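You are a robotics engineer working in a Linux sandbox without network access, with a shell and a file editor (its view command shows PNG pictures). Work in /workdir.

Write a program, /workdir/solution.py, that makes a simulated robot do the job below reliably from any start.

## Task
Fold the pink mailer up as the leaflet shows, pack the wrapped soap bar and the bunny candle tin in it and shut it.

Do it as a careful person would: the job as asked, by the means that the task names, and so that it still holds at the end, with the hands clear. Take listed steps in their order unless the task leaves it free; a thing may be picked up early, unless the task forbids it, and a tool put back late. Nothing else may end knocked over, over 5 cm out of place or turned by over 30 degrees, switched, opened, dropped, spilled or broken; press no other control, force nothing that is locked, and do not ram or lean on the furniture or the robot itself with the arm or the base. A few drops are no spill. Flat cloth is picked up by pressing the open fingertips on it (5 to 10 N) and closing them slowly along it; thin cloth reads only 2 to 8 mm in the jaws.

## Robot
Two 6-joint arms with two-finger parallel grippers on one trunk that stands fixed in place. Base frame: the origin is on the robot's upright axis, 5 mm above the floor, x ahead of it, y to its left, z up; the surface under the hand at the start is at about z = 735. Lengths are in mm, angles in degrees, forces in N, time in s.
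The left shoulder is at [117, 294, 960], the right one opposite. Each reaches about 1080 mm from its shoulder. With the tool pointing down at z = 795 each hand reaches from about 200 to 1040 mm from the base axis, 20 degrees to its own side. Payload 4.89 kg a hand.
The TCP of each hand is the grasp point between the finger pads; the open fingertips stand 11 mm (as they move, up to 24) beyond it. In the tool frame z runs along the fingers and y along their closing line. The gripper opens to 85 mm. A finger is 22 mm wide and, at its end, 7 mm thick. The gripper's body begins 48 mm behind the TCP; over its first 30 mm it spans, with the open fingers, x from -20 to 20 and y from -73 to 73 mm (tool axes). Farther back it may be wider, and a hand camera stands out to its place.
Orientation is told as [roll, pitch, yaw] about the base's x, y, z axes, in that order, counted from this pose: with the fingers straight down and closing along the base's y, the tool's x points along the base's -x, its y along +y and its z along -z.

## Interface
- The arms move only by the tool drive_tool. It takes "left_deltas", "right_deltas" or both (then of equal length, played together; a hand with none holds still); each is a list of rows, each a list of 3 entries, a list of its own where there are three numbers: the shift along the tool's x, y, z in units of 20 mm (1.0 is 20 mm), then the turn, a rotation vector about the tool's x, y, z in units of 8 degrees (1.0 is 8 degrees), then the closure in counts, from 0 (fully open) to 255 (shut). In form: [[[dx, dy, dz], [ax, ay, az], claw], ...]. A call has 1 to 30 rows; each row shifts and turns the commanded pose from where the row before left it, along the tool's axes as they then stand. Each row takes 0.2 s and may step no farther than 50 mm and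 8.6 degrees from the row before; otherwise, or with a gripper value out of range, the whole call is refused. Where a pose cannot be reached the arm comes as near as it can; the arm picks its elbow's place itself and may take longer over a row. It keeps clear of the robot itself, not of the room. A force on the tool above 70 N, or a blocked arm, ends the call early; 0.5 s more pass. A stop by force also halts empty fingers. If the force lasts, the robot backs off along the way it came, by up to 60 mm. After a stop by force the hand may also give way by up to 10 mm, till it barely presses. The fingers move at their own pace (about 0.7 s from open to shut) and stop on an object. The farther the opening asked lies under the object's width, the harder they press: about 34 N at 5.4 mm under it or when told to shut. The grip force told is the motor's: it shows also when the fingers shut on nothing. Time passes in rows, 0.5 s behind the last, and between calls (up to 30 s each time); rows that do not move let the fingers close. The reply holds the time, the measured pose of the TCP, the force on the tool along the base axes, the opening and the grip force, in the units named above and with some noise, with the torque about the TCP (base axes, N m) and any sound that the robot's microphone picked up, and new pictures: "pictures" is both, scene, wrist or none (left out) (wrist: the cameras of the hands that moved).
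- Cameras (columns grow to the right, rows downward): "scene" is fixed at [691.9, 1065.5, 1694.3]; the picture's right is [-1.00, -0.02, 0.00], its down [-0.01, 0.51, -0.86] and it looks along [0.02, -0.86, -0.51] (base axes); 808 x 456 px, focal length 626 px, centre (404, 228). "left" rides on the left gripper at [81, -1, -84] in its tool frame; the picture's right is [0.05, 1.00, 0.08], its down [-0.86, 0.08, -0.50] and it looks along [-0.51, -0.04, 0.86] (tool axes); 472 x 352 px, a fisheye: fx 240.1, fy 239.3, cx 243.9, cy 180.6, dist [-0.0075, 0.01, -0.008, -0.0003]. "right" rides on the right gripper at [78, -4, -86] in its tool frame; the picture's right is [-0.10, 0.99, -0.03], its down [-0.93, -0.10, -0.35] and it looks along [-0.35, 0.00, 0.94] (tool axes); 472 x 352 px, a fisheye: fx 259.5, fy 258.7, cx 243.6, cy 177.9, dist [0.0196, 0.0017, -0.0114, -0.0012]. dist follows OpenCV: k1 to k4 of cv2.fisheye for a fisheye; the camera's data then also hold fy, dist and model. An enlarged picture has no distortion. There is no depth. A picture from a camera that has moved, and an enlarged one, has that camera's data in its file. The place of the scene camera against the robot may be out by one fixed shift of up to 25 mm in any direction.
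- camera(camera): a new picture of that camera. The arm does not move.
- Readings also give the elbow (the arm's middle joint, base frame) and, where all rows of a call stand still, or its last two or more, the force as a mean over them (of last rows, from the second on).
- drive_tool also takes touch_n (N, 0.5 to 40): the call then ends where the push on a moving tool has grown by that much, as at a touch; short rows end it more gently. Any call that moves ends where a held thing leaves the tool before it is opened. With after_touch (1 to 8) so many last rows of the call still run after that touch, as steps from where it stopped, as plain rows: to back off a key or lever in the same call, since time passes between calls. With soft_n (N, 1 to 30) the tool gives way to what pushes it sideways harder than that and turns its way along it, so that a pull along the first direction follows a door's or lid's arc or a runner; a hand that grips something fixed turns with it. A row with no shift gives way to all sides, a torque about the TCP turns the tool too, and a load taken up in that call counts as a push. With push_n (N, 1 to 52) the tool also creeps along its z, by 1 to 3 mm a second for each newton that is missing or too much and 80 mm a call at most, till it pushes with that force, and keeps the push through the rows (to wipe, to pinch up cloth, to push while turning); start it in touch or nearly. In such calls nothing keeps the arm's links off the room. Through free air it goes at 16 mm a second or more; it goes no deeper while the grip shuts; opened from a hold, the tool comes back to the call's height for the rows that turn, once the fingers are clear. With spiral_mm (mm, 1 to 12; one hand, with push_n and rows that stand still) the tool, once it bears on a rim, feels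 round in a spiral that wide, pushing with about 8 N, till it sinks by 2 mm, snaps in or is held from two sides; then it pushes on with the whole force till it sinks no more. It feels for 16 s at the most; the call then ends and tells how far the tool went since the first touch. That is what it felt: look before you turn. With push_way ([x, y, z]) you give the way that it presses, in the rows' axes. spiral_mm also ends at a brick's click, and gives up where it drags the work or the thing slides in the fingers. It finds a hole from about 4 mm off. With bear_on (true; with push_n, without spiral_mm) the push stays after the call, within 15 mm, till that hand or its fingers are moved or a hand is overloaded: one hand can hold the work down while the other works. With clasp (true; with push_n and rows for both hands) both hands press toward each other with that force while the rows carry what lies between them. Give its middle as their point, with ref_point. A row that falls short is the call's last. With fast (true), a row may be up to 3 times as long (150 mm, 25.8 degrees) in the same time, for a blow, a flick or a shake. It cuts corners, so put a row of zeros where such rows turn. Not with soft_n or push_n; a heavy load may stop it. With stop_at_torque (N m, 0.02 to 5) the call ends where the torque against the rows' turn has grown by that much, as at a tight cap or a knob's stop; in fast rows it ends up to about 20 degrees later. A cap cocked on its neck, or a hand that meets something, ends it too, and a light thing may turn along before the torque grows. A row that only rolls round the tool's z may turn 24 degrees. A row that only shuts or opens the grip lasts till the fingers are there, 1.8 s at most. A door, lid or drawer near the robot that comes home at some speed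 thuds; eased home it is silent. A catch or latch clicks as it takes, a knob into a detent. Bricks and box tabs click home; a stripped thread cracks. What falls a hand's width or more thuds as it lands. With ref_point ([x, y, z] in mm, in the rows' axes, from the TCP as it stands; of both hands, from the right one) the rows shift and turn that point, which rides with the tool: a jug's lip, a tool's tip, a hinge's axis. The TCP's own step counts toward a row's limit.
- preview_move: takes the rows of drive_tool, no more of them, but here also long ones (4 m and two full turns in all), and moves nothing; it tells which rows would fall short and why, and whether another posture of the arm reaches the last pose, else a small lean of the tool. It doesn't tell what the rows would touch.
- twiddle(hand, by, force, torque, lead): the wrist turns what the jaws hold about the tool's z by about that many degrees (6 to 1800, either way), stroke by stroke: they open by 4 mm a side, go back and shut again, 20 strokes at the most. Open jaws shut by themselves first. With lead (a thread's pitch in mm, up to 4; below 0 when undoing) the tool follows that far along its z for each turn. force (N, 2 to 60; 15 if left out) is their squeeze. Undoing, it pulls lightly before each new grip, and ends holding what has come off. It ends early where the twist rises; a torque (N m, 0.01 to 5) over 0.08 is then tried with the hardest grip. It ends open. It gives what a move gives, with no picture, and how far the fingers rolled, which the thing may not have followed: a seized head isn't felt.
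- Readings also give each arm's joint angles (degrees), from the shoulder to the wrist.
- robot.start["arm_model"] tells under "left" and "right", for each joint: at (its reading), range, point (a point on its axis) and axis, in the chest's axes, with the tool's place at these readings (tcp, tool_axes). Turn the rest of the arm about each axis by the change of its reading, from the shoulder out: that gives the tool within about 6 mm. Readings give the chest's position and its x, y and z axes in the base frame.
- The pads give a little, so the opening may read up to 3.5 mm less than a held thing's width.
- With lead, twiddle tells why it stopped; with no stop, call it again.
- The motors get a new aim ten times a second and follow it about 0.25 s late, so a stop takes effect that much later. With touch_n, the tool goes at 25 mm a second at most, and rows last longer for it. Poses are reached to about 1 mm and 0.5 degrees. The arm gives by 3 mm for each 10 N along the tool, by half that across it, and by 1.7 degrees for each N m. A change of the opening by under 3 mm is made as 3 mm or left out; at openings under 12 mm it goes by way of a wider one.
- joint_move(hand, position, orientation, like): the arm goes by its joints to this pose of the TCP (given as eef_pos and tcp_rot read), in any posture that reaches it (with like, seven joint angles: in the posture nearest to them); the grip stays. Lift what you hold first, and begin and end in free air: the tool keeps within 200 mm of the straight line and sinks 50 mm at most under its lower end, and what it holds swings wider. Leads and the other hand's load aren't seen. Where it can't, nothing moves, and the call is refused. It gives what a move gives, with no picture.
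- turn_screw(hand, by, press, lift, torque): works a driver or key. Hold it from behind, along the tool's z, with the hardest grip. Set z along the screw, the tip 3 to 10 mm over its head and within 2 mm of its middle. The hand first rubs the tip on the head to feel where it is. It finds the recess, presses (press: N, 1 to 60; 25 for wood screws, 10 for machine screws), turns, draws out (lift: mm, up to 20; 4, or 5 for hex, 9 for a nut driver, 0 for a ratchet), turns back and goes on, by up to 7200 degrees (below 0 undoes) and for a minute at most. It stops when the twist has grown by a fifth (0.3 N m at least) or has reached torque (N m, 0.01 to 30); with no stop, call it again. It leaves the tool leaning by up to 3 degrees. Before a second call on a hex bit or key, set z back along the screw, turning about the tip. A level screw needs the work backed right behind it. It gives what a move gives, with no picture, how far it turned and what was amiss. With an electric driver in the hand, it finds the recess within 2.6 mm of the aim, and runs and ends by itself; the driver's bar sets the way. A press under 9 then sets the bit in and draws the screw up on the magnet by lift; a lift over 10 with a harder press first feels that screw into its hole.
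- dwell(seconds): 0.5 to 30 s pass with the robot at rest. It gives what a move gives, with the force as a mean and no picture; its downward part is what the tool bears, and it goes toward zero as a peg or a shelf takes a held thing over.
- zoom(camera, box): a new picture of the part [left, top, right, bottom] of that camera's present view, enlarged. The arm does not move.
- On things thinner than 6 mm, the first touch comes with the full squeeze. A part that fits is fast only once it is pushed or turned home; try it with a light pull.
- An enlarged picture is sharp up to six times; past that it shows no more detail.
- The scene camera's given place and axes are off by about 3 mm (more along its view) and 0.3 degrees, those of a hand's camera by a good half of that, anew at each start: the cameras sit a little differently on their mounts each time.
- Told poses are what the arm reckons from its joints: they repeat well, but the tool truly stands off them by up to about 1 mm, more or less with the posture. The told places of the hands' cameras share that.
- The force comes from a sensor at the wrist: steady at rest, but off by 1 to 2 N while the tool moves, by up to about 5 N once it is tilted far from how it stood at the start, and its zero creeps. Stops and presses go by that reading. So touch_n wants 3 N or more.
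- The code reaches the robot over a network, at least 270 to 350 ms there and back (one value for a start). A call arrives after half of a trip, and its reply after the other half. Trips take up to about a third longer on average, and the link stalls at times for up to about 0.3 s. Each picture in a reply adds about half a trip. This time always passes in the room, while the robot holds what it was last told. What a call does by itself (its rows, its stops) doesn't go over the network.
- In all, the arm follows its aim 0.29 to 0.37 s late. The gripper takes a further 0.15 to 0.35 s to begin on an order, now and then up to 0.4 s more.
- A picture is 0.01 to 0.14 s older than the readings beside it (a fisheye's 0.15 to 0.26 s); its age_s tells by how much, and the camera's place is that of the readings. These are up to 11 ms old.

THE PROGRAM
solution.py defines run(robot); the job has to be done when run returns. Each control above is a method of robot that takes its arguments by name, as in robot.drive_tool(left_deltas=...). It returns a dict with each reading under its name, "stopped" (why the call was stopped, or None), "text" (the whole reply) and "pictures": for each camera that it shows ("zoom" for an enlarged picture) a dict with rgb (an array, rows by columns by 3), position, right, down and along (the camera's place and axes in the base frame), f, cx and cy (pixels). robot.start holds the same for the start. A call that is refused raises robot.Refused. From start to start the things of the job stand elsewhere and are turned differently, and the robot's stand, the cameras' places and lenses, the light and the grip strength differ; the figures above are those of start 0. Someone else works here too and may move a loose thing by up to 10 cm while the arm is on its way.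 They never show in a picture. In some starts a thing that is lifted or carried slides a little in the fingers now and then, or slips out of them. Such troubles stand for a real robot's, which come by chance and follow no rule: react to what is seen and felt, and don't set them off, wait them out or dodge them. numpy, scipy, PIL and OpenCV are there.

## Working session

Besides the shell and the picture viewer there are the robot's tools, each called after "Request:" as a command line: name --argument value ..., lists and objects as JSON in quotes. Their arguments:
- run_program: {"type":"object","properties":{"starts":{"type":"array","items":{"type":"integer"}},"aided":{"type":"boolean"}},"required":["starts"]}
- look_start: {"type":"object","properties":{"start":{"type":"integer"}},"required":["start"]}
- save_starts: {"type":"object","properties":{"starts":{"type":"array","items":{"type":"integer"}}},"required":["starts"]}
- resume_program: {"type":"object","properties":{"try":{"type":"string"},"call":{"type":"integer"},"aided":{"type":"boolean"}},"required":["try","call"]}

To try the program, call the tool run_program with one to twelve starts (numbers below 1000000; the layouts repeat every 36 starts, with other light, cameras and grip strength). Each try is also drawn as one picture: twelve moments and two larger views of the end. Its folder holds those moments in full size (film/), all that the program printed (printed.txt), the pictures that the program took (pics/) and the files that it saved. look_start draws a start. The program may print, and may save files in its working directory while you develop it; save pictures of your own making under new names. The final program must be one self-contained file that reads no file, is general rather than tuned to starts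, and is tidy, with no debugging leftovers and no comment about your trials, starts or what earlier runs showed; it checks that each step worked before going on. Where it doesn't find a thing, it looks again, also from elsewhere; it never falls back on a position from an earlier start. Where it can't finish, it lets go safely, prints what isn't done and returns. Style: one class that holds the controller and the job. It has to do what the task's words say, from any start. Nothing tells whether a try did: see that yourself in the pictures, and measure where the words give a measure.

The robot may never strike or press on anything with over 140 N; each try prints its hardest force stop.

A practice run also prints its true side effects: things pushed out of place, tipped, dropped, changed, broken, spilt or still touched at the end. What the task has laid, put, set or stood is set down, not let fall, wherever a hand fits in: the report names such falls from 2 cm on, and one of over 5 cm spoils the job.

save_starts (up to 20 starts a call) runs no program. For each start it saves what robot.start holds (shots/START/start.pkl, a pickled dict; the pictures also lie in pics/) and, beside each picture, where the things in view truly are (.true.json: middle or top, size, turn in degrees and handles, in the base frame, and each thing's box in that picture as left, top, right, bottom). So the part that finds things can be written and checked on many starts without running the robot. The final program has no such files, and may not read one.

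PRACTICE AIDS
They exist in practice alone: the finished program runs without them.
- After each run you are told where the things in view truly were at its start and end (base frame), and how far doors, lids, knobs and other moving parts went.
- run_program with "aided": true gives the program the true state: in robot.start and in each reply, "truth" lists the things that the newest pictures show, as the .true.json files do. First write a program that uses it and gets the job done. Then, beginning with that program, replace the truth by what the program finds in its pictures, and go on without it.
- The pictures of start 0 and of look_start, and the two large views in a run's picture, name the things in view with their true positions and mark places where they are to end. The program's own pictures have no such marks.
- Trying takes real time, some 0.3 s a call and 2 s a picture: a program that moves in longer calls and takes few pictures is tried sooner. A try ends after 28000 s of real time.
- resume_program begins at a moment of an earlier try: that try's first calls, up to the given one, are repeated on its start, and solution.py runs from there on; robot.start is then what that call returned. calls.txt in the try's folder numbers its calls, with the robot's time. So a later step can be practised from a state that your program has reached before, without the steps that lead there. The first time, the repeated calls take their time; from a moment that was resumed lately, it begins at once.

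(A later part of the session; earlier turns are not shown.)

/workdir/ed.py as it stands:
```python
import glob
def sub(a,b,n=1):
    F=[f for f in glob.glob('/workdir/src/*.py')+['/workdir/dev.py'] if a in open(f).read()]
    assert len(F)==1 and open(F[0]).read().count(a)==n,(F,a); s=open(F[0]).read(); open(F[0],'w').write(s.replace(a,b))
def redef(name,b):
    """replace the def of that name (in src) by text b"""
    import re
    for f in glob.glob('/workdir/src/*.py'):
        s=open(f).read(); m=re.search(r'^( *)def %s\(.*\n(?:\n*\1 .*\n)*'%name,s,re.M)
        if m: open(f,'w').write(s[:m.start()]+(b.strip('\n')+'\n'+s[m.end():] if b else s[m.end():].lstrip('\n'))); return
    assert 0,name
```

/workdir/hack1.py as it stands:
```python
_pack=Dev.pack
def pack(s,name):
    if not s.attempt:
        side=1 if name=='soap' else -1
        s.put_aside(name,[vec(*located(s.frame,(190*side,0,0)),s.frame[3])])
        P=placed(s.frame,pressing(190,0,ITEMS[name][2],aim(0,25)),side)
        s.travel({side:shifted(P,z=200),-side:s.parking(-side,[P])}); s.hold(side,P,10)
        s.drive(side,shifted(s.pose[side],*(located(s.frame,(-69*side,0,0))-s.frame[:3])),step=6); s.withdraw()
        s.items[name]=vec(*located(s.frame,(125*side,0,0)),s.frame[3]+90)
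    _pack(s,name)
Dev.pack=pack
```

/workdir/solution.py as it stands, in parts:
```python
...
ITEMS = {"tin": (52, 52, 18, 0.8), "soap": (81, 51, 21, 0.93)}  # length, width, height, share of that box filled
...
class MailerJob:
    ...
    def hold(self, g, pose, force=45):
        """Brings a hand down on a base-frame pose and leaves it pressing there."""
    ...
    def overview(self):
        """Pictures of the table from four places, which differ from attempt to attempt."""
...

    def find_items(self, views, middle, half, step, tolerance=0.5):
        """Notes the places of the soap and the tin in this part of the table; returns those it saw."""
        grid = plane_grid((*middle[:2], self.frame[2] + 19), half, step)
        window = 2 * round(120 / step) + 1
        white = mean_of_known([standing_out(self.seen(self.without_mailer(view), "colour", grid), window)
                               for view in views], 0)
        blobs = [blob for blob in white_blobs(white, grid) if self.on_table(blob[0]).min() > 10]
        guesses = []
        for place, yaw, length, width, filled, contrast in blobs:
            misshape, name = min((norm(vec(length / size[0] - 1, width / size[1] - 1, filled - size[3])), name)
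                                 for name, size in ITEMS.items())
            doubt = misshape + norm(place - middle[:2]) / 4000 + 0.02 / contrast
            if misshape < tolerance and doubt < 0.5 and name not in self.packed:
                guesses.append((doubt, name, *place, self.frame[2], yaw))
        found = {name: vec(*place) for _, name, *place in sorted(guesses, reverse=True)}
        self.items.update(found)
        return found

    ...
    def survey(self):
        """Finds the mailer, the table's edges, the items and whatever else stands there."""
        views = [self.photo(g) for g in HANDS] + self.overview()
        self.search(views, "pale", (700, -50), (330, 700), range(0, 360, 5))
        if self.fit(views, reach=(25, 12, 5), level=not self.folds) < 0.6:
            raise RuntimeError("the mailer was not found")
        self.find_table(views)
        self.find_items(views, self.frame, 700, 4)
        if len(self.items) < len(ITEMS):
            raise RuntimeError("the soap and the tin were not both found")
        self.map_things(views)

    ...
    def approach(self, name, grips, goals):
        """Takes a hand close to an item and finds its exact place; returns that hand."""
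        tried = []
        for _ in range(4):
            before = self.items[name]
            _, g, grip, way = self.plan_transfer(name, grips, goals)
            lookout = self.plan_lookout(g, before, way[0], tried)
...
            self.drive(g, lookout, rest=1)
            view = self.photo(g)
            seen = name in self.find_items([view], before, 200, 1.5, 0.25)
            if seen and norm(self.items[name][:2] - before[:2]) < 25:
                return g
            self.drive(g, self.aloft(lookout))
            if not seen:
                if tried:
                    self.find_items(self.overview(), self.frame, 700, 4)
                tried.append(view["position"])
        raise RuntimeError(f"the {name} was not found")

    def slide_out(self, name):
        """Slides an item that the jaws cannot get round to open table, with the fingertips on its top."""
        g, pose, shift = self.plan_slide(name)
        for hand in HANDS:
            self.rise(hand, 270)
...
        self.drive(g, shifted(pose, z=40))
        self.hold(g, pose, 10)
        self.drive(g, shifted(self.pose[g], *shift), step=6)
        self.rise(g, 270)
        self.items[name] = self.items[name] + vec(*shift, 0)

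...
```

```bash
cd /workdir && export OMP_NUM_THREADS=1 OPENBLAS_NUM_THREADS=1; cat > e1.py <<'EOF'
from ed import *
sub('self.hold(g, pose, 10)','self.hold(g, pose, 18)')
sub('''    def find_items(self, views, middle, half, step, tolerance=0.5):
        """Notes the places of the soap and the tin in this part of the table; returns those it saw."""''','''    def find_items(self, names, views, middle, half, step, tolerance=0.5):
        """Notes the places of the named items in this part of the table; tells whether it saw them all."""''')
sub('and name not in self.packed:','and name in names:')
sub('''        self.items.update(found)
        return found''','''        self.items.update(found)
        return len(found) == len(names)''')
sub('''        self.find_items(views, self.frame, 700, 4)
''','''        self.find_items(ITEMS, views, self.frame, 700, 4)
''')
sub('seen = name in self.find_items([view], before','seen = self.find_items([name], [view], before')
sub('self.find_items(self.overview(), self.frame','self.find_items([name], self.overview(), self.frame')
EOF
python3 e1.py; RETRY=1 ./mk 11 047_start27 10; cat hack1.py >> solution.py
```

```text
resume 047_start27 call 197
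```

Request:
resume_program --try "047_start27" --call 197 --aided true

```text
start 27: the program ran to its end; ended at 699 s after 73 calls; force stops 0; side effects: none; picture: runs/052_start27/film.png
truly, at the start (base frame, mm): pink mailer middle [702.0, -160.0, 739.0], turned -44.0 degrees; wrapped soap bar middle [824.0, -506.0, 747.0], turned -52.0 degrees; pink mailer inside top [705.0, -157.0, 740.0], turned -44.0 degrees; bunny candle tin middle [757.0, 185.0, 747.0], turned -170.0 degrees; pink mailer left lid wing middle [740.0, 31.0, 739.0], turned to 0.0 degrees (shut 90.0, open 0.0); pink mailer right front ear middle [727.0, -297.0, 739.0], turned to -0.0 degrees (shut 90.0, open 0.0); pink mailer left back ear middle [677.0, -23.0, 739.0], turned to 0.0 degrees (shut 90.0, open 0.0); pink mailer left inner wall middle [562.0, -26.0, 739.0], turned to -0.0 degrees (shut 90.0, open 0.0); pink mailer left wall top middle [587.0, -49.0, 739.0], turned to -0.0 degrees (shut 90.0, open 0.0); pink mailer left outer wall middle [612.0, -73.0, 739.0], turned to -0.0 degrees (shut 90.0, open 0.0); pink mailer front wall middle [645.0, -220.0, 739.0], turned to 0.0 degrees (shut 90.0, open 0.0); pink mailer lid middle [816.0, -41.0, 739.0], turned to -0.0 degrees (shut 90.0, open 0.0); pink mailer right wall top middle [817.0, -271.0, 739.0], turned to -0.0 degrees (shut 90.0, open 0.0); pink mailer right inner wall middle [842.0, -294.0, 739.0], turned to -0.0 degrees (shut 90.0, open 0.0); pink mailer right outer wall middle [792.0, -246.0, 739.0], turned to -0.0 degrees (shut 90.0, open 0.0); pink mailer back wall middle [760.0, -100.0, 739.0], turned to -0.0 degrees (shut 90.0, open 0.0)
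truly, at the end (base frame, mm): pink mailer middle [548.0, -67.0, 739.0], turned -91.0 degrees; wrapped soap bar middle [553.0, -32.0, 750.0], turned 1.0 degrees; pink mailer inside top [552.0, -67.0, 740.0], turned -91.0 degrees; bunny candle tin middle [757.0, 185.0, 747.0], turned -170.0 degrees; pink mailer tuck flap middle [586.0, -68.0, 924.0], turned to 35.6 degrees (shut 90.0, open 0.0); pink mailer lid middle [601.0, -68.0, 852.0], turned to -0.1 degrees (shut 90.0, open 0.0); pink mailer left lid wing middle [603.0, 37.0, 852.0], turned to 0.1 degrees (shut 90.0, open 0.0); pink mailer left wall top middle [550.0, 23.0, 802.0], turned to 93.5 degrees (shut 90.0, open 0.0); pink mailer right lid wing middle [600.0, -173.0, 852.0], turned to 0.1 degrees (shut 90.0, open 0.0); pink mailer left inner wall middle [550.0, 19.0, 771.0], turned to 85.9 degrees (shut 90.0, open 0.0); pink mailer front wall middle [497.0, -67.0, 770.0], turned to 90.7 degrees (shut 90.0, open 0.0); pink mailer right wall top middle [547.0, -158.0, 802.0], turned to 92.4 degrees (shut 90.0, open 0.0); pink mailer left outer wall middle [550.0, 26.0, 771.0], turned to 89.6 degrees (shut 90.0, open 0.0); pink mailer back wall middle [600.0, -68.0, 770.0], turned to 89.4 degrees (shut 90.0, open 0.0); pink mailer right inner wall middle [547.0, -154.0, 771.0], turned to 86.9 degrees (shut 90.0, open 0.0); pink mailer right outer wall middle [547.0, -161.0, 771.0], turned to 89.6 degrees (shut 90.0, open 0.0)
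truly, parts that move: pink mailer left lid wing turns from 90 (shut) to 0 (open) degrees: 0 at the start, 0 to 0.1 on the way, 0.1 at the end; pink mailer right front ear turns from 90 (shut) to 0 (open) degrees: -0 at the start, -0 to -0 on the way, -0 at the end; pink mailer left back ear turns from 90 (shut) to 0 (open) degrees: 0 at the start, 0 to 89.4 on the way, 89.4 at the end; pink mailer left inner wall turns from 90 (shut) to 0 (open) degrees: -0 at the start, -0 to 85.9 on the way, 85.9 at the end; pink mailer left wall top turns from 90 (shut) to 0 (open) degrees: -0 at the start, -0 to 93.5 on the way, 93.5 at the end; pink mailer left outer wall turns from 90 (shut) to 0 (open) degrees: -0 at the start, -0 to 89.6 on the way, 89.6 at the end; pink mailer front wall turns from 90 (shut) to 0 (open) degrees: 0 at the start, 0 to 90.7 on the way, 90.7 at the end; pink mailer lid turns from 90 (shut) to 0 (open) degrees: -0 at the start, -0.1 to -0 on the way, -0.1 at the end
Could not pack the soap: the soap is not in the jaws.
The mailer is packed and shut.
```

```bash
cd /workdir && grep -E 'W@|B@|P@|==|FAIL|!!|ROOM|GAP|slide|hold| l=' runs/052_start27/log.txt | sed 's/  */ /g; s/\[ /[/g' | cut -c1-90 | sed -n 8,24p
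```

```text
#212 hold:711 r e[0 0 5] F[-3 -1 11] o0 
#213 pack:1646 r e[2 0 5] F[4 -1 10] o0 W@[127.4 2. 9.7] y89.8 t0 
#220 slide_out:1377 r e[1 0 -1] F[1 -1 0] o0 l e[0 0 0] F[1 -1 1] o85 
#221 slide_out:1378 r e[1 -1 0] F[0 -1 0] o0 lbe=89 
#222 hold:704 r e[0 -1 -1] F[1 -1 1] o0 
#223 hold:706 r e[0 -1 4] F[0 -3 14] o0 
#224 hold:711 r e[0 0 6] F[-2 2 16] o0 
#225 slide_out:1380 r e[0 3 7] F[-3 7 21] o0 W@[175.7 -22.3 16.7] y89.8 t14 
#226 rise:679 r e[2 -1 0] F[0 -1 0] o0 W@[173.7 -22.3 9.7] y89.8 t0 
#234 take:1396 r e[1 0 0] F[0 -1 0] o85 W@[165.9 -38.5 9.7] y90.8 t0 
#235 take:1397 r e[1 0 0] F[0 0 1] o85 W@[146.5 -86.7 9.7] y91.8 t0 
FAIL 10 RuntimeError('the soap is not in the jaws')
 fit#242 n2 q0.98 ld:-0 | P@[-0.4 -1.8 1.7] y-0.2 t0 bw=89 fw=91 liw=86 low=90 lwt=94 riw=
== 10 pack the soap #1 call 242 t637 cpu2 [549.8 -67.4 737.3 -90.8]
 fit#246 n2 q0.98 ld:-0 | P@[-0.7 -1.4 1.7] y-0.3 t0 bw=89 fw=91 liw=86 low=90 lwt=94 riw=
#261 convey:1411 r e[1 1 1] F[0 -1 -1] o54 W@[215.4 -8.7 46.7] y91.7 t0 
#262 convey:1411 r e[0 0 -1] F[0 -1 -1] o54 W@[-34.8 2.2 87.7] y90.7 t14 
```

```bash
cd /workdir && ls && cat mk && wc -l src/* && RETRY=2 ./mk && python3 -c "import ast;ast.parse(open('solution.py').read())" && tail -20 solution.py
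```

```text
L
L2
S
__pycache__
col.pkl
dev.py
dry.py
e1.py
e10.py
e11.py
e12.py
e13.py
e14.py
e15.py
e16.py
e2.py
e3.py
e4.py
e5.py
e6.py
e7.py
e8.py
e9.py
ed.py
exp1.py
geo.py
hack1.py
last
lay.py
lib.py
mk
model.py
mont.py
ov.py
pics
prim.py
r2.py
r3.py
rect.py
runs
shots
solution.py
src
start0
t.py
t1.py
t10.py
t11.py
t12.py
t13.py
t2.py
t3.py
t4.py
t5.out
t5.py
t6.py
t7.py
t8.py
t9.py
top.py
v
vw.py
#!/usr/bin/env python3
# mk [last [rundir first]]   (env RETRY=1: use the retry loop);  mk final
import sys,glob,zlib,os,py_compile
a=sys.argv[1:]; s=''.join(open(f).read() for f in sorted(glob.glob('/workdir/src/*.py')))
if a!=['final']:
    s+=open('/workdir/dev.py').read()+f'LAST={a[0] if a else 99};FIRST={a[2] if len(a)>1 else 0};RETRY={os.environ.get("RETRY",0)};TRUTH={os.environ.get("TRUTH",0)}\n'
    if len(a)>1:
        b=open(f'/workdir/runs/{a[1]}/state{a[2]}.pkl','rb').read(); s+=f'STATE={zlib.compress(b)}\n'
        import pickle; print('resume',a[1],'call',pickle.loads(b)[1])
open('/workdir/solution.py','w').write(s); py_compile.compile('/workdir/solution.py',doraise=True)
  194 src/a_geometry.py
  222 src/b_model.py
  144 src/c_poses.py
  354 src/d_move.py
  197 src/e_see.py
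  445 src/f_steps.py
 1556 total
                        pickle.dump((s.state(),s.robot.n),open(f'fail{s.robot.n}.pkl','wb'))
                        if s.attempt>=RETRY: raise Quit
                        raise
                yield text,step,a
    def plan_transfer(s,*a):
        r=super().plan_transfer(*a); log('   plan',a[0],s.items[a[0]],'room%d g%d'%r[:2],unaim(r[3][1][1]),s.local(r[3][-1][0])); return r
    def plan_spot(s):
        q=super().plan_spot(); log('   spot %d'%q,s.spot,s.on_table(s.spot),s.lid_hand); return q
    def contents(s,g):
        c=super().contents(g); log('   contents',len(c),*((c.min(0),c.max(0)) if len(c) else ())); return c
class Quit(Exception): pass
def run(robot):
    j=Dev(Spy(robot))
    if FIRST:
        d,j.robot.n=pickle.loads(zlib.decompress(STATE)); j.__dict__.update(d)
        solid=np.arange(0,700,MAP_STEP)[:,None,None]<j.heights; solid[0,0,0]=True; j.distances=(ndimage.distance_transform_edt(~solid)-.5)*MAP_STEP
    try: j.work()
    except Quit: pass
    finally: log('END t%.0f'%j.robot.t,j.tr(True))
LAST=99;FIRST=0;RETRY=2;TRUTH=0
```

```bash
cd /workdir && cat src/f_steps.py
```

```text
    # ------------------------------------------------------------ folding

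    def survey(self):
        """Finds the mailer, the table's edges, the items and whatever else stands there."""
        views = [self.photo(g) for g in HANDS] + self.overview()
        self.search(views, "pale", (700, -50), (330, 700), range(0, 360, 5))
        if self.fit(views, reach=(25, 12, 5), level=not self.folds) < 0.6:
            raise RuntimeError("the mailer was not found")
        self.find_table(views)
        self.find_items(ITEMS, views, self.frame, 700, 4)
        if len(self.items) < len(ITEMS):
            raise RuntimeError("the soap and the tin were not both found")
        self.map_things(views)

    def expect(self, name, least, most):
        if not least <= self.folds[name] <= most:
            raise RuntimeError(f"the fold {name} stands at {self.folds[name]:.0f} degrees")

    def steady(self, g, pose, force=45):
        """Holds the mailer down for hand g, which then checks that it has stayed in place."""
        before = self.frame
        self.hold(-g, placed(before, pose, -g), force)
        shift = self.look([g])
        if shift > 12:
            raise RuntimeError("the mailer has shifted")
        if shift < 4:
            self.frame = (self.frame + before) / 2

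    def lift_flap(self, g, name, hinge, out, length, R, first=36, second=60):
        """Pries a flap up by its cut edge if it lies flat, then gets under it and raises it farther."""
        hinge, out = vec(*hinge, 0), vec(*out, 0)
        edge = -np.sign(R[:, 0] @ out)

        def at(radius, angle, height):
            return tip_at(hinge + radius * (out * cos(angle) + UP * sin(angle)) + UP * height, R, edge)

        self.move(g, *(at(length + 8, 0, z) for z in (35, 16, 9, 6, 3.5, 1, -1.3, -3.5)))
        floor = self.fingertip(g, edge)[2]
        if name == "front":
            self.frame, floor = self.frame + vec(0, 0, floor, 0), 0
        rest = min(self.folds.get(name, 0), second - 10)
        if rest < 12:
            self.move(g, at(length - 5, 0, floor - 3), step=4)
            length = (self.fingertip(g, edge) - hinge) @ out
            self.move(g, *(at(length - np.interp(a, (0, 8, first), (5, 8.5, 9)), a, floor - max(0, 2 - a / 4))
                           for a in (1.5, 3, 5, 7, 9, 12, 15, *np.linspace(19, first, 5))))
            rest = 0.6 * (first - 12)
            self.move(g, at(length - 7, first - 8, floor), at(length - 3, rest + 6, floor),
                      at(length + 4, rest + 2, floor))
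        below = floor + 1 - min(length * sin(rest), 20)
        self.move(g, at(length + 3, 0, floor + 1),
                  *(at(length - np.interp(a, (20, 45), (5, 1)), a, below) for a in np.linspace(rest + 1, second, 9)))

    def fold_front_wall(self):
        if self.attempt:
            self.survey()
        _, g, x, camera, holding = self.plan_front_wall()
        R, edge = aim(camera), np.sign(camera)
        lookout = opened(tip_at((g * x, -100, 190), R), 85)
        self.travel({g: placed(self.frame, lookout, g), -g: shifted(holding, z=120)})
        self.hold(-g, holding)
        self.frame[2] += (self.measured(-g)[0] - holding[0])[2]
        if self.look([g], "front") > 25:
            raise RuntimeError("the mailer has shifted")

        def behind(angle):
            return tip_at(wall_face(g * x, -1, angle, 55), R, edge)

        self.lift_flap(g, "front", (g * x, -HALF_DEPTH), (0, -1), WALL, R)
        self.move(g, *map(behind, range(78, 159, 10)))
        self.robot.dwell(seconds=9)
        self.move(g, *map(behind, range(140, 69, -14)), tip_at((g * x, -75, 95), R, edge), lookout)
        self.folds.update({"front": 89, ("front ear", 1): -18, ("front ear", -1): -18})
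        self.look([g], "front")
        self.expect("front", 65, 135)
        self.folds["front"] = 89
        self.rise(-g, 200)

    def carry(self):
        """Takes the blank by its front wall to where both hands can work on it, first clearing the items away."""
        if self.attempt:
            self.survey()
        self.plan_spot()
        _, g, way, swept = self.plan_carry()
        before = self.frame
        floor = np.r_[swept, located(self.spot, FLOOR_NEEDED)]
        for name in self.items_on(floor):
            self.put_aside(name, self.free_places(name, floor))
        over = opened(shifted(way[0], z=150), 85)
        self.travel({g: over, -g: self.parking(-g, [over, *way])})
        if self.look([g]) > 12:
            raise RuntimeError("the mailer has shifted")
        self.frame = before
        self.drive(g, opened(shifted(way[0], z=60), 60), opened(way[0], 60), step=25)
        width = self.grip(g, 0)
        if not 1.5 < width < 6:
            raise RuntimeError("the front wall is not in the jaws")
        self.load[g] = width
        self.drive(g, *way[1:], step=12)
        self.release(g, 48)
        self.rise(g, 150)
        self.frame = vec(*self.spot[:2], self.frame[2], self.spot[3])
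        self.springy = {"front"}
        if self.inspect(("front ear", 1), ("front ear", -1)) > 25:
            raise RuntimeError("the mailer has not arrived")

    def calibrate(self):
        """Looks at the blank from several sides, to learn how the cameras sit on the hands."""
        views = []
        for g in HANDS:
            self.move(-g, shifted(HOME, z=80))
            for pose in CALIBRATION:
                self.move(g, pose, rest=1)
                views.append(self.photo(g))
        self.gather(LOOKOUT)
        if self.fit(views, calibrate=True) < 0.6:
            raise RuntimeError("the views of the mailer do not agree")

    def curl_tuck(self):
        """Bends the tuck flap up, so that a finger can get under the lid."""
        g = self.lid_hand
        self.steady(g, HOLD_BASE, 49)
        self.move(g, tip_at((100, 200, 110), aim(-45)), tip_at((0, 285, 60), aim(-90)))
        self.lift_flap(g, "tuck", (0, 214), (0, 1), 56.8, aim(-90), second=76)
        self.move(g, *(tip_at(point, aim(-90), 1) for point in ((0, 245, 36), (0, 275, 30), (0, 275, 70))), LOOKOUT)
        self.folds["tuck"] = 36
        self.look([g], "tuck")
        self.expect("tuck", 27, 70)

    def fold_back_wall(self):
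        g = self.lid_hand
        self.move(g, *(tip_at((x, 252, z), LEDGE, 1) for x, z in ((94, 70), (92, 18.5), (70, 18.5), (62, 19))))
        self.move(g, *(under_lid(a, 62) for a in (8, 12, 16, 21, 27)),
                  *map(under_lid, range(34, 105, 7)), rest=10)
        self.move(g, *map(under_lid, range(94, 43, -10)))
        self.move(-g, shifted(HOLD_BASE, z=6), backed(HOLD_BASE, 90), shifted(HOLD_SIDE, z=90))
        self.hold(-g, placed(self.frame, HOLD_SIDE, -g))
        self.move(g, *map(under_lid, range(54, 105, 10)))
        self.move(g, *map(back_push, (98, 105, 112)), step=15)
        self.move(g, *map(back_push, (120, 128)), step=15)
        self.move(g, *map(back_push, (136, 146, 154, 162)), step=15)
        self.robot.dwell(seconds=9)
        self.move(g, *map(back_push, (140, 128, 112, 98, 80)),
                  tip_at((60, 125, 190), aim(180, 20)), tip_at((200, 130, 170), aim(-90)), shifted(HOME, z=60), LOOKOUT)
        self.rise(-g, 120)
        self.folds.update({"back": 89, ("back ear", 1): -21, ("back ear", -1): -21})
        self.springy.add("back")
        self.inspect(("back ear", 1), ("back ear", -1))
        self.expect("back", 78, 100)

    def fold_ears(self, g):
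        ears = [("back ear", g), ("front ear", g)]
        self.steady(g, HOLD_SIDE)
        for side in (1, -1):
            beside = beside_ear(side)
            if side > 0:
                self.move(g, tip_at((195, 30, 190), aim(15, 20)), tip_at((185, 70, 90), aim(30, 30, 10)))
            else:
                self.move(g, tip_at((165, -20, 85), beside[1]))
            self.move(g, shifted(beside, 8, -10 * side, 35), beside, shifted(beside, -16))
            self.move(g, *(ear_push(side, a) for a in (*range(-30, 151, 15), 160)), rest=8)
            self.move(g, *(ear_push(side, a) for a in (140, 120, 100)), shifted(ear_push(side, 100), 30, 0, 20))
        self.move(g, tip_at((160, -10, 130), aim(-90, 15)))
        self.rise(-g, 120)
        self.folds.update(dict.fromkeys(ears, 88))
        self.inspect(*ears)
        for ear in ears:
            self.expect(ear, 55, 125)

    def square_walls(self, g):
        """Pushes the front and back walls fully upright."""
        def front(a):
            return touching(wall_face(70, -1, a, 52), vec(0, sin(a), cos(a)), aim(-90, 20, -5))

        def back(a):
            return touching(wall_face(60, 1, a, 148), vec(0, -1, 0), aim(-90, 20))

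        self.move(g, shifted(front(60), 110, 0, 130), shifted(front(60), 80, 0, 60), front(60))
        self.move(g, front(95), front(70), step=6)
        self.move(g, shifted(front(70), 90, 0, 30), (vec(190, -20, 200), aim(-90, 20), 0),
                  shifted(back(70), 110, 0, 30), back(70))
        self.move(g, back(89.5), back(75), step=10)
        self.move(g, shifted(back(70), 120, 0, 20))

    def raise_side(self, g):
        """Creases a side wall, stands it up and turns its inner half over the ears."""
        self.move(g, tip_at((240, -21, 140), aim(0)))
        self.lift_flap(g, ("inner", g), (161, -21), (1, 0), WALL, aim(0), 42, 66)
        self.move(g, *(side_push(a, 68 - a / 5, 49) for a in range(20, 91, 10)), step=10, rest=8)
        self.move(g, side_push(65, 38, 49), side_push(38, 22, 49), side_push(38, 22, 21))
        self.move(g, *(side_push(a, 5 + a / 2, 21) for a in range(50, 91, 10)), step=10)
        self.move(g, *(straddle(140, 21, 19, 14, camera) for camera in range(-15, -91, -15)))
        self.move(g, *(straddle(*row) for row in ((155, 23, 20, 15), (170, 26, 20, 16), (185, 29, 18, 18),
                                                  (200, 31, 15, 20), (215, 34, 12, 23), (230, 38, 9, 26),
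                                                  (245, 44, 5, 29), (256, 49, 2, 32))), step=4, rest=1)
        self.move(g, astride(73, 14), step=3, rest=2)

    def press_side(self, g):
        """Presses on a rolled side wall till its tab clicks; squeezing the wall steers the tab to its slot."""
        strokes = [(72, 9), (50, 9)] + 3 * [(72, 9), (72, 4), (72, 9), (46, 9), (46, 4), (46, 9)]
        for height, opening in strokes:
            self.move(g, astride(height, opening), step=3, rest=5)
            if self.clicks:
                break
        else:
            raise RuntimeError("the side wall's tab did not click home")
        for height, opening in ((height, 9), (48, 9), (66, 9), (66, 15), (47, 15)):
            self.move(g, astride(height, opening), step=3, rest=2)

    def roll_side(self, g):
        """Rolls a side wall in, while the other hand presses on the floor or grips the finished wall."""
        second = ("rim", -g) in self.folds
        if not self.attempt:
            self.clicks = 0
        if not self.clicks:
            if second:
                self.move(-g, opened(IN_FRONT, 26), backed(astride(68, 26), 90), astride(68, 26), step=25)
                self.move(-g, astride(60, 5), rest=3)
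                if not 6 < self.measured(-g)[2] < 13:
                    raise RuntimeError("the finished side wall is not in the jaws")
                self.look([g])
            else:
                self.move(-g, *WAY_INSIDE)
                self.steady(g, HOLD_INSIDE)
                self.square_walls(g)
            self.raise_side(g)
            self.press_side(g)
            for hand in (g, -g)[:1 + second]:
                self.move(hand, astride(68, 15), astride(68, 26), rest=3)
                self.move(hand, backed(astride(68, 26), 90), opened(IN_FRONT, 26))
            if not second:
                self.move(-g, *WAY_INSIDE[::-1])
        self.folds.update({("outer", g): 90, ("rim", g): 92, ("inner", g): 88,
                           ("front ear", g): 90, ("back ear", g): 90, "front": 90, "back": 90})
        self.springy = {"lid"}
        self.inspect(("outer", g))
        self.expect(("outer", g), 80, 100)

    # ------------------------------------------------------------ packing and shutting

    def approach(self, name, grips, goals):
        """Takes a hand close to an item and finds its exact place; returns that hand."""
        tried = []
        for _ in range(4):
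            before = self.items[name]
            _, g, grip, way = self.plan_transfer(name, grips, goals)
            lookout = self.plan_lookout(g, before, way[0], tried)
            self.travel({g: self.aloft(lookout), -g: self.parking(-g, [lookout, *way, placed(self.frame, grip)])})
            self.drive(g, lookout, rest=1)
            view = self.photo(g)
            seen = self.find_items([name], [view], before, 200, 1.5, 0.25)
            if seen and norm(self.items[name][:2] - before[:2]) < 25:
                return g
            self.drive(g, self.aloft(lookout))
            if not seen:
                if tried:
                    self.find_items([name], self.overview(), self.frame, 700, 4)
                tried.append(view["position"])
        raise RuntimeError(f"the {name} was not found")

    def slide_out(self, name):
        """Slides an item that the jaws cannot get round to open table, with the fingertips on its top."""
        g, pose, shift = self.plan_slide(name)
        for hand in HANDS:
            self.rise(hand, 270)
        self.travel({g: self.aloft(pose), -g: self.parking(-g, [pose, shifted(pose, *shift)])})
        self.drive(g, shifted(pose, z=40))
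        self.hold(g, pose, 18)
        self.drive(g, shifted(self.pose[g], *shift), step=6)
        self.rise(g, 270)
        self.items[name] = self.items[name] + vec(*shift, 0)

    def take(self, name, grips, goals):
        """Picks an item up and brings it over one of these frames; returns the hand and its grip."""
        room, g, grip, way = self.plan_transfer(name, grips, goals, [self.approach(name, grips, goals)])
        if room < -5:
            self.slide_out(name)
            room, g, grip, way = self.plan_transfer(name, grips, goals, [self.approach(name, grips, goals)])
        if room < -10:
            raise RuntimeError(f"there is no room to take the {name}")
        over = shifted(way[1], z=80)
        balls = posture(g, *stacked(sweep(g, self.pose[g], [over])))[2]
        if gap_to(balls, BALL_RADII, self.raised_edges()).min() < 20:
            self.drive(g, self.aloft(self.pose[g]), self.aloft(over))
        self.drive(g, over, way[2])
        if self.drive(g, way[1], step=5, touch_n=10):
            raise RuntimeError(f"the fingers did not get round the {name}")
        squeeze = ITEMS[name][1] - 15
        width = self.grip(g, squeeze)
        if not -9 < width - ITEMS[name][1] < (7 if grips is PACKING_GRIPS else 18):
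            self.grip(g, 85)
            raise RuntimeError(f"the {name} is not in the jaws")
        self.load[g] = width
        self.convey(g, name, *way[2:])
        return g, opened(grip, squeeze)

    def convey(self, g, name, *way):
        """Carries an item through base-frame poses and keeps note of where it has got to."""
        try:
            self.drive(g, *(opened(pose, self.pose[g][2]) for pose in way), step=25, rest=1)
        finally:
            p, R, _ = self.measured(g)
            self.items[name] = vec(*(p + 20 * R[:, 2])[:2], self.frame[2], unaim(R)[0])

    def put_aside(self, name, goals):
        g, _ = self.take(name, ALL_GRIPS, goals)
        self.lower(g, 40)
        self.release(g, 24)
        self.rise(g, 270)

    def put_in(self, name):
        """Sets an item down in the mailer, by way of the table beside it if it is awkward to take."""
        gates = [vec(*located(self.frame, (215 * side, -10, 0)), self.frame[3]) for side in HANDS]
        room = self.plan_transfer(name, PACKING_GRIPS, gates)[0]
        if room < 8 and self.plan_transfer(name, ALL_GRIPS, gates)[0] > room + 5:
            self.put_aside(name, gates)
        g, grip = self.take(name, PACKING_GRIPS, gates)
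        side = np.sign(self.local(self.pose[g][0])[0])
        x = 37 * (self.free_side if self.packed else -g)
        way = [placed(self.frame, pose) for pose in (shifted(grip, 215 * side, -10, 36), shifted(grip, 150 * side, -35, 90),
                                                     over_floor(grip, x, -40, 90), over_floor(grip, x, 2, 79))]
        self.convey(g, name, *way)
        if self.lower(g, 79) < (52 if self.packed else 40):
            self.convey(g, name, *way[::-1])
            raise RuntimeError(f"the {name} did not go down to the mailer's floor")
        self.release(g, 9)
        self.drive(g, *(opened(pose, self.pose[g][2]) for pose in (backed(self.pose[g], 22), shifted(way[3], z=-12), way[2])),
                   step=15)
        self.move(g, IN_FRONT)
        return g

    def is_inside(self, name, g):
        """Tells whether an item lies in the mailer; of the first one it notes the place."""
        x = self.contents(g)
        if self.packed:
            x = x[x * self.free_side > 0]
        else:
            self.occupied = x
        return len(x) > 0.35 * ITEMS[name][0] * ITEMS[name][1]

    def pack(self, name):
        if not (self.attempt and self.is_inside(name, self.lid_hand) or self.is_inside(name, self.put_in(name))):
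            raise RuntimeError(f"the {name} is not in the mailer")
        self.packed.append(name)
        del self.items[name]

    def stow_soap(self):
        """Makes sure that the soap keeps to one half of the floor, sliding it over if need be."""
        x = self.contents(self.lid_hand) if self.attempt else self.occupied
        if not len(x):
            raise RuntimeError("the soap is not in sight")
        g = self.free_side = 1 if x.mean() < 0 else -1
        near = np.percentile(x * g, 98)
        if near < -5:
            return
        R = aim(-90, 0, -26)
        self.gather(shifted(IN_FRONT, 20, 0, 70))
        self.hold(-g, placed(self.frame, HOLD_RIM, -g), 35)
        self.move(g, *(tip_at((near + 22, y, z), R) for y, z in ((-65, 170), (-35, 90), (2, 12))), step=15)
        self.move(g, tip_at((0, 2, 12), R), step=5)
        self.move(g, tip_at((15, 2, 14), R), tip_at((15, -40, 100), R), IN_FRONT)
        self.rise(-g, 200)
        if (self.contents(g) * g > -4).sum() > 160:
            raise RuntimeError("the soap has not moved over")

    def fold_wing(self, g):
        self.inspect()
        self.steady(g, HOLD_RIM, 35)
        first = wing_push(-20)
        self.move(g, (vec(220, -20, 190), first[1], 0), shifted(first, 70, 0, 30), first)
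        self.move(g, *map(wing_push, (*range(0, 151, 15), 158)), rest=15)
        self.move(g, wing_push(140), wing_push(125), shifted(wing_push(110), y=-30), (vec(200, -40, 190), aim(-60), 0))
        self.rise(-g, 130)
        self.folds["wing", g] = 93
        self.inspect(("wing", g))
        self.expect(("wing", g), 80, 125)

    def shut(self):
        """Folds the tuck flap down, steers it in behind the front wall and presses the lid home."""
        g = self.lid_hand
        self.steady(g, HOLD_RIM, 35)
        first = tuck_drag(-8, 25, 46)
        self.move(g, shifted(first, z=40), first)
        self.move(g, *(tuck_drag(*row) for row in ((6, 36, 46), (9, 50, 45), (12, 65, 44), (15, 80, 42), (18, 95, 39),
                                                   (22, 105, 37), (30, 112, 36))), step=4)
        for row in ((80, 50, 5), (86, 32, 10), (88, 18, 15), (88, 10, 15), (88, 5, 15)):
            self.move(g, tuck_steer(*row), step=3)
            if self.force(g)[2] > 25:
                raise RuntimeError("the tuck flap did not go in")
        self.move(g, *(lid_press(66 + 3 * k, 15 * (1 - k) ** 1.5, 50 + 35 * k) for k in np.linspace(0.1, 1, 10)), rest=2)
        self.move(g, *map(lid_press, range(72, 91, 3)))
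        self.move(g, shifted(lid_press(90), z=-13), step=3)
        self.robot.dwell(seconds=8)
        for hand in HANDS:
            self.rise(hand, 160)
        self.folds.update({"lid": 90, "tuck": 90})
        self.inspect("lid")
        self.expect("lid", 85, 100)

    # ------------------------------------------------------------ the job

    def steps(self):
        """What is to be done, how, and the folds to measure before trying it again (None: it looks by itself)."""
        yield "find the things", self.survey, None
        yield "fold the front wall up", self.fold_front_wall, None
        yield "move the mailer to a free spot", self.carry, None
        yield "measure the mailer's place", self.calibrate, []
        yield "curl the tuck flap", self.curl_tuck, ["tuck"]
        yield "fold the back wall up", self.fold_back_wall, ["back", "lid", "tuck"]
        for g in HANDS:
            yield f"fold the {NAME[g]} ears in", partial(self.fold_ears, g), [("back ear", g), ("front ear", g)]
        for g in HANDS:
            yield f"roll the {NAME[g]} side wall in", partial(self.roll_side, g), [("outer", g), ("inner", g)]
        yield "pack the soap", partial(self.pack, "soap"), []
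        yield "make room for the tin", self.stow_soap, []
        yield "pack the tin", partial(self.pack, "tin"), []
        for g in HANDS:
            yield f"fold the lid's {NAME[g]} wing", partial(self.fold_wing, g), [("wing", g)]
        yield "shut the lid", self.shut, ["lid", "tuck"]

    def try_step(self, text, step, folds):
        for self.attempt in range(4):
            try:
                if self.attempt and folds is not None:
                    self.inspect(*folds)
                step()
                return True
            except RuntimeError as trouble:
                print(f"Could not {text}: {trouble}.")
            try:
                self.withdraw()
            except RuntimeError as trouble:
                print(f"Could not get clear: {trouble}.")
        return False

    def work(self):
        steps = list(self.steps())
        while steps and self.try_step(*steps[0]):
            steps.pop(0)
        print("Not done: " + ", ".join(step[0] for step in steps) + "." if steps else "The mailer is packed and shut.")


def run(robot):
    MailerJob(robot).work()
```

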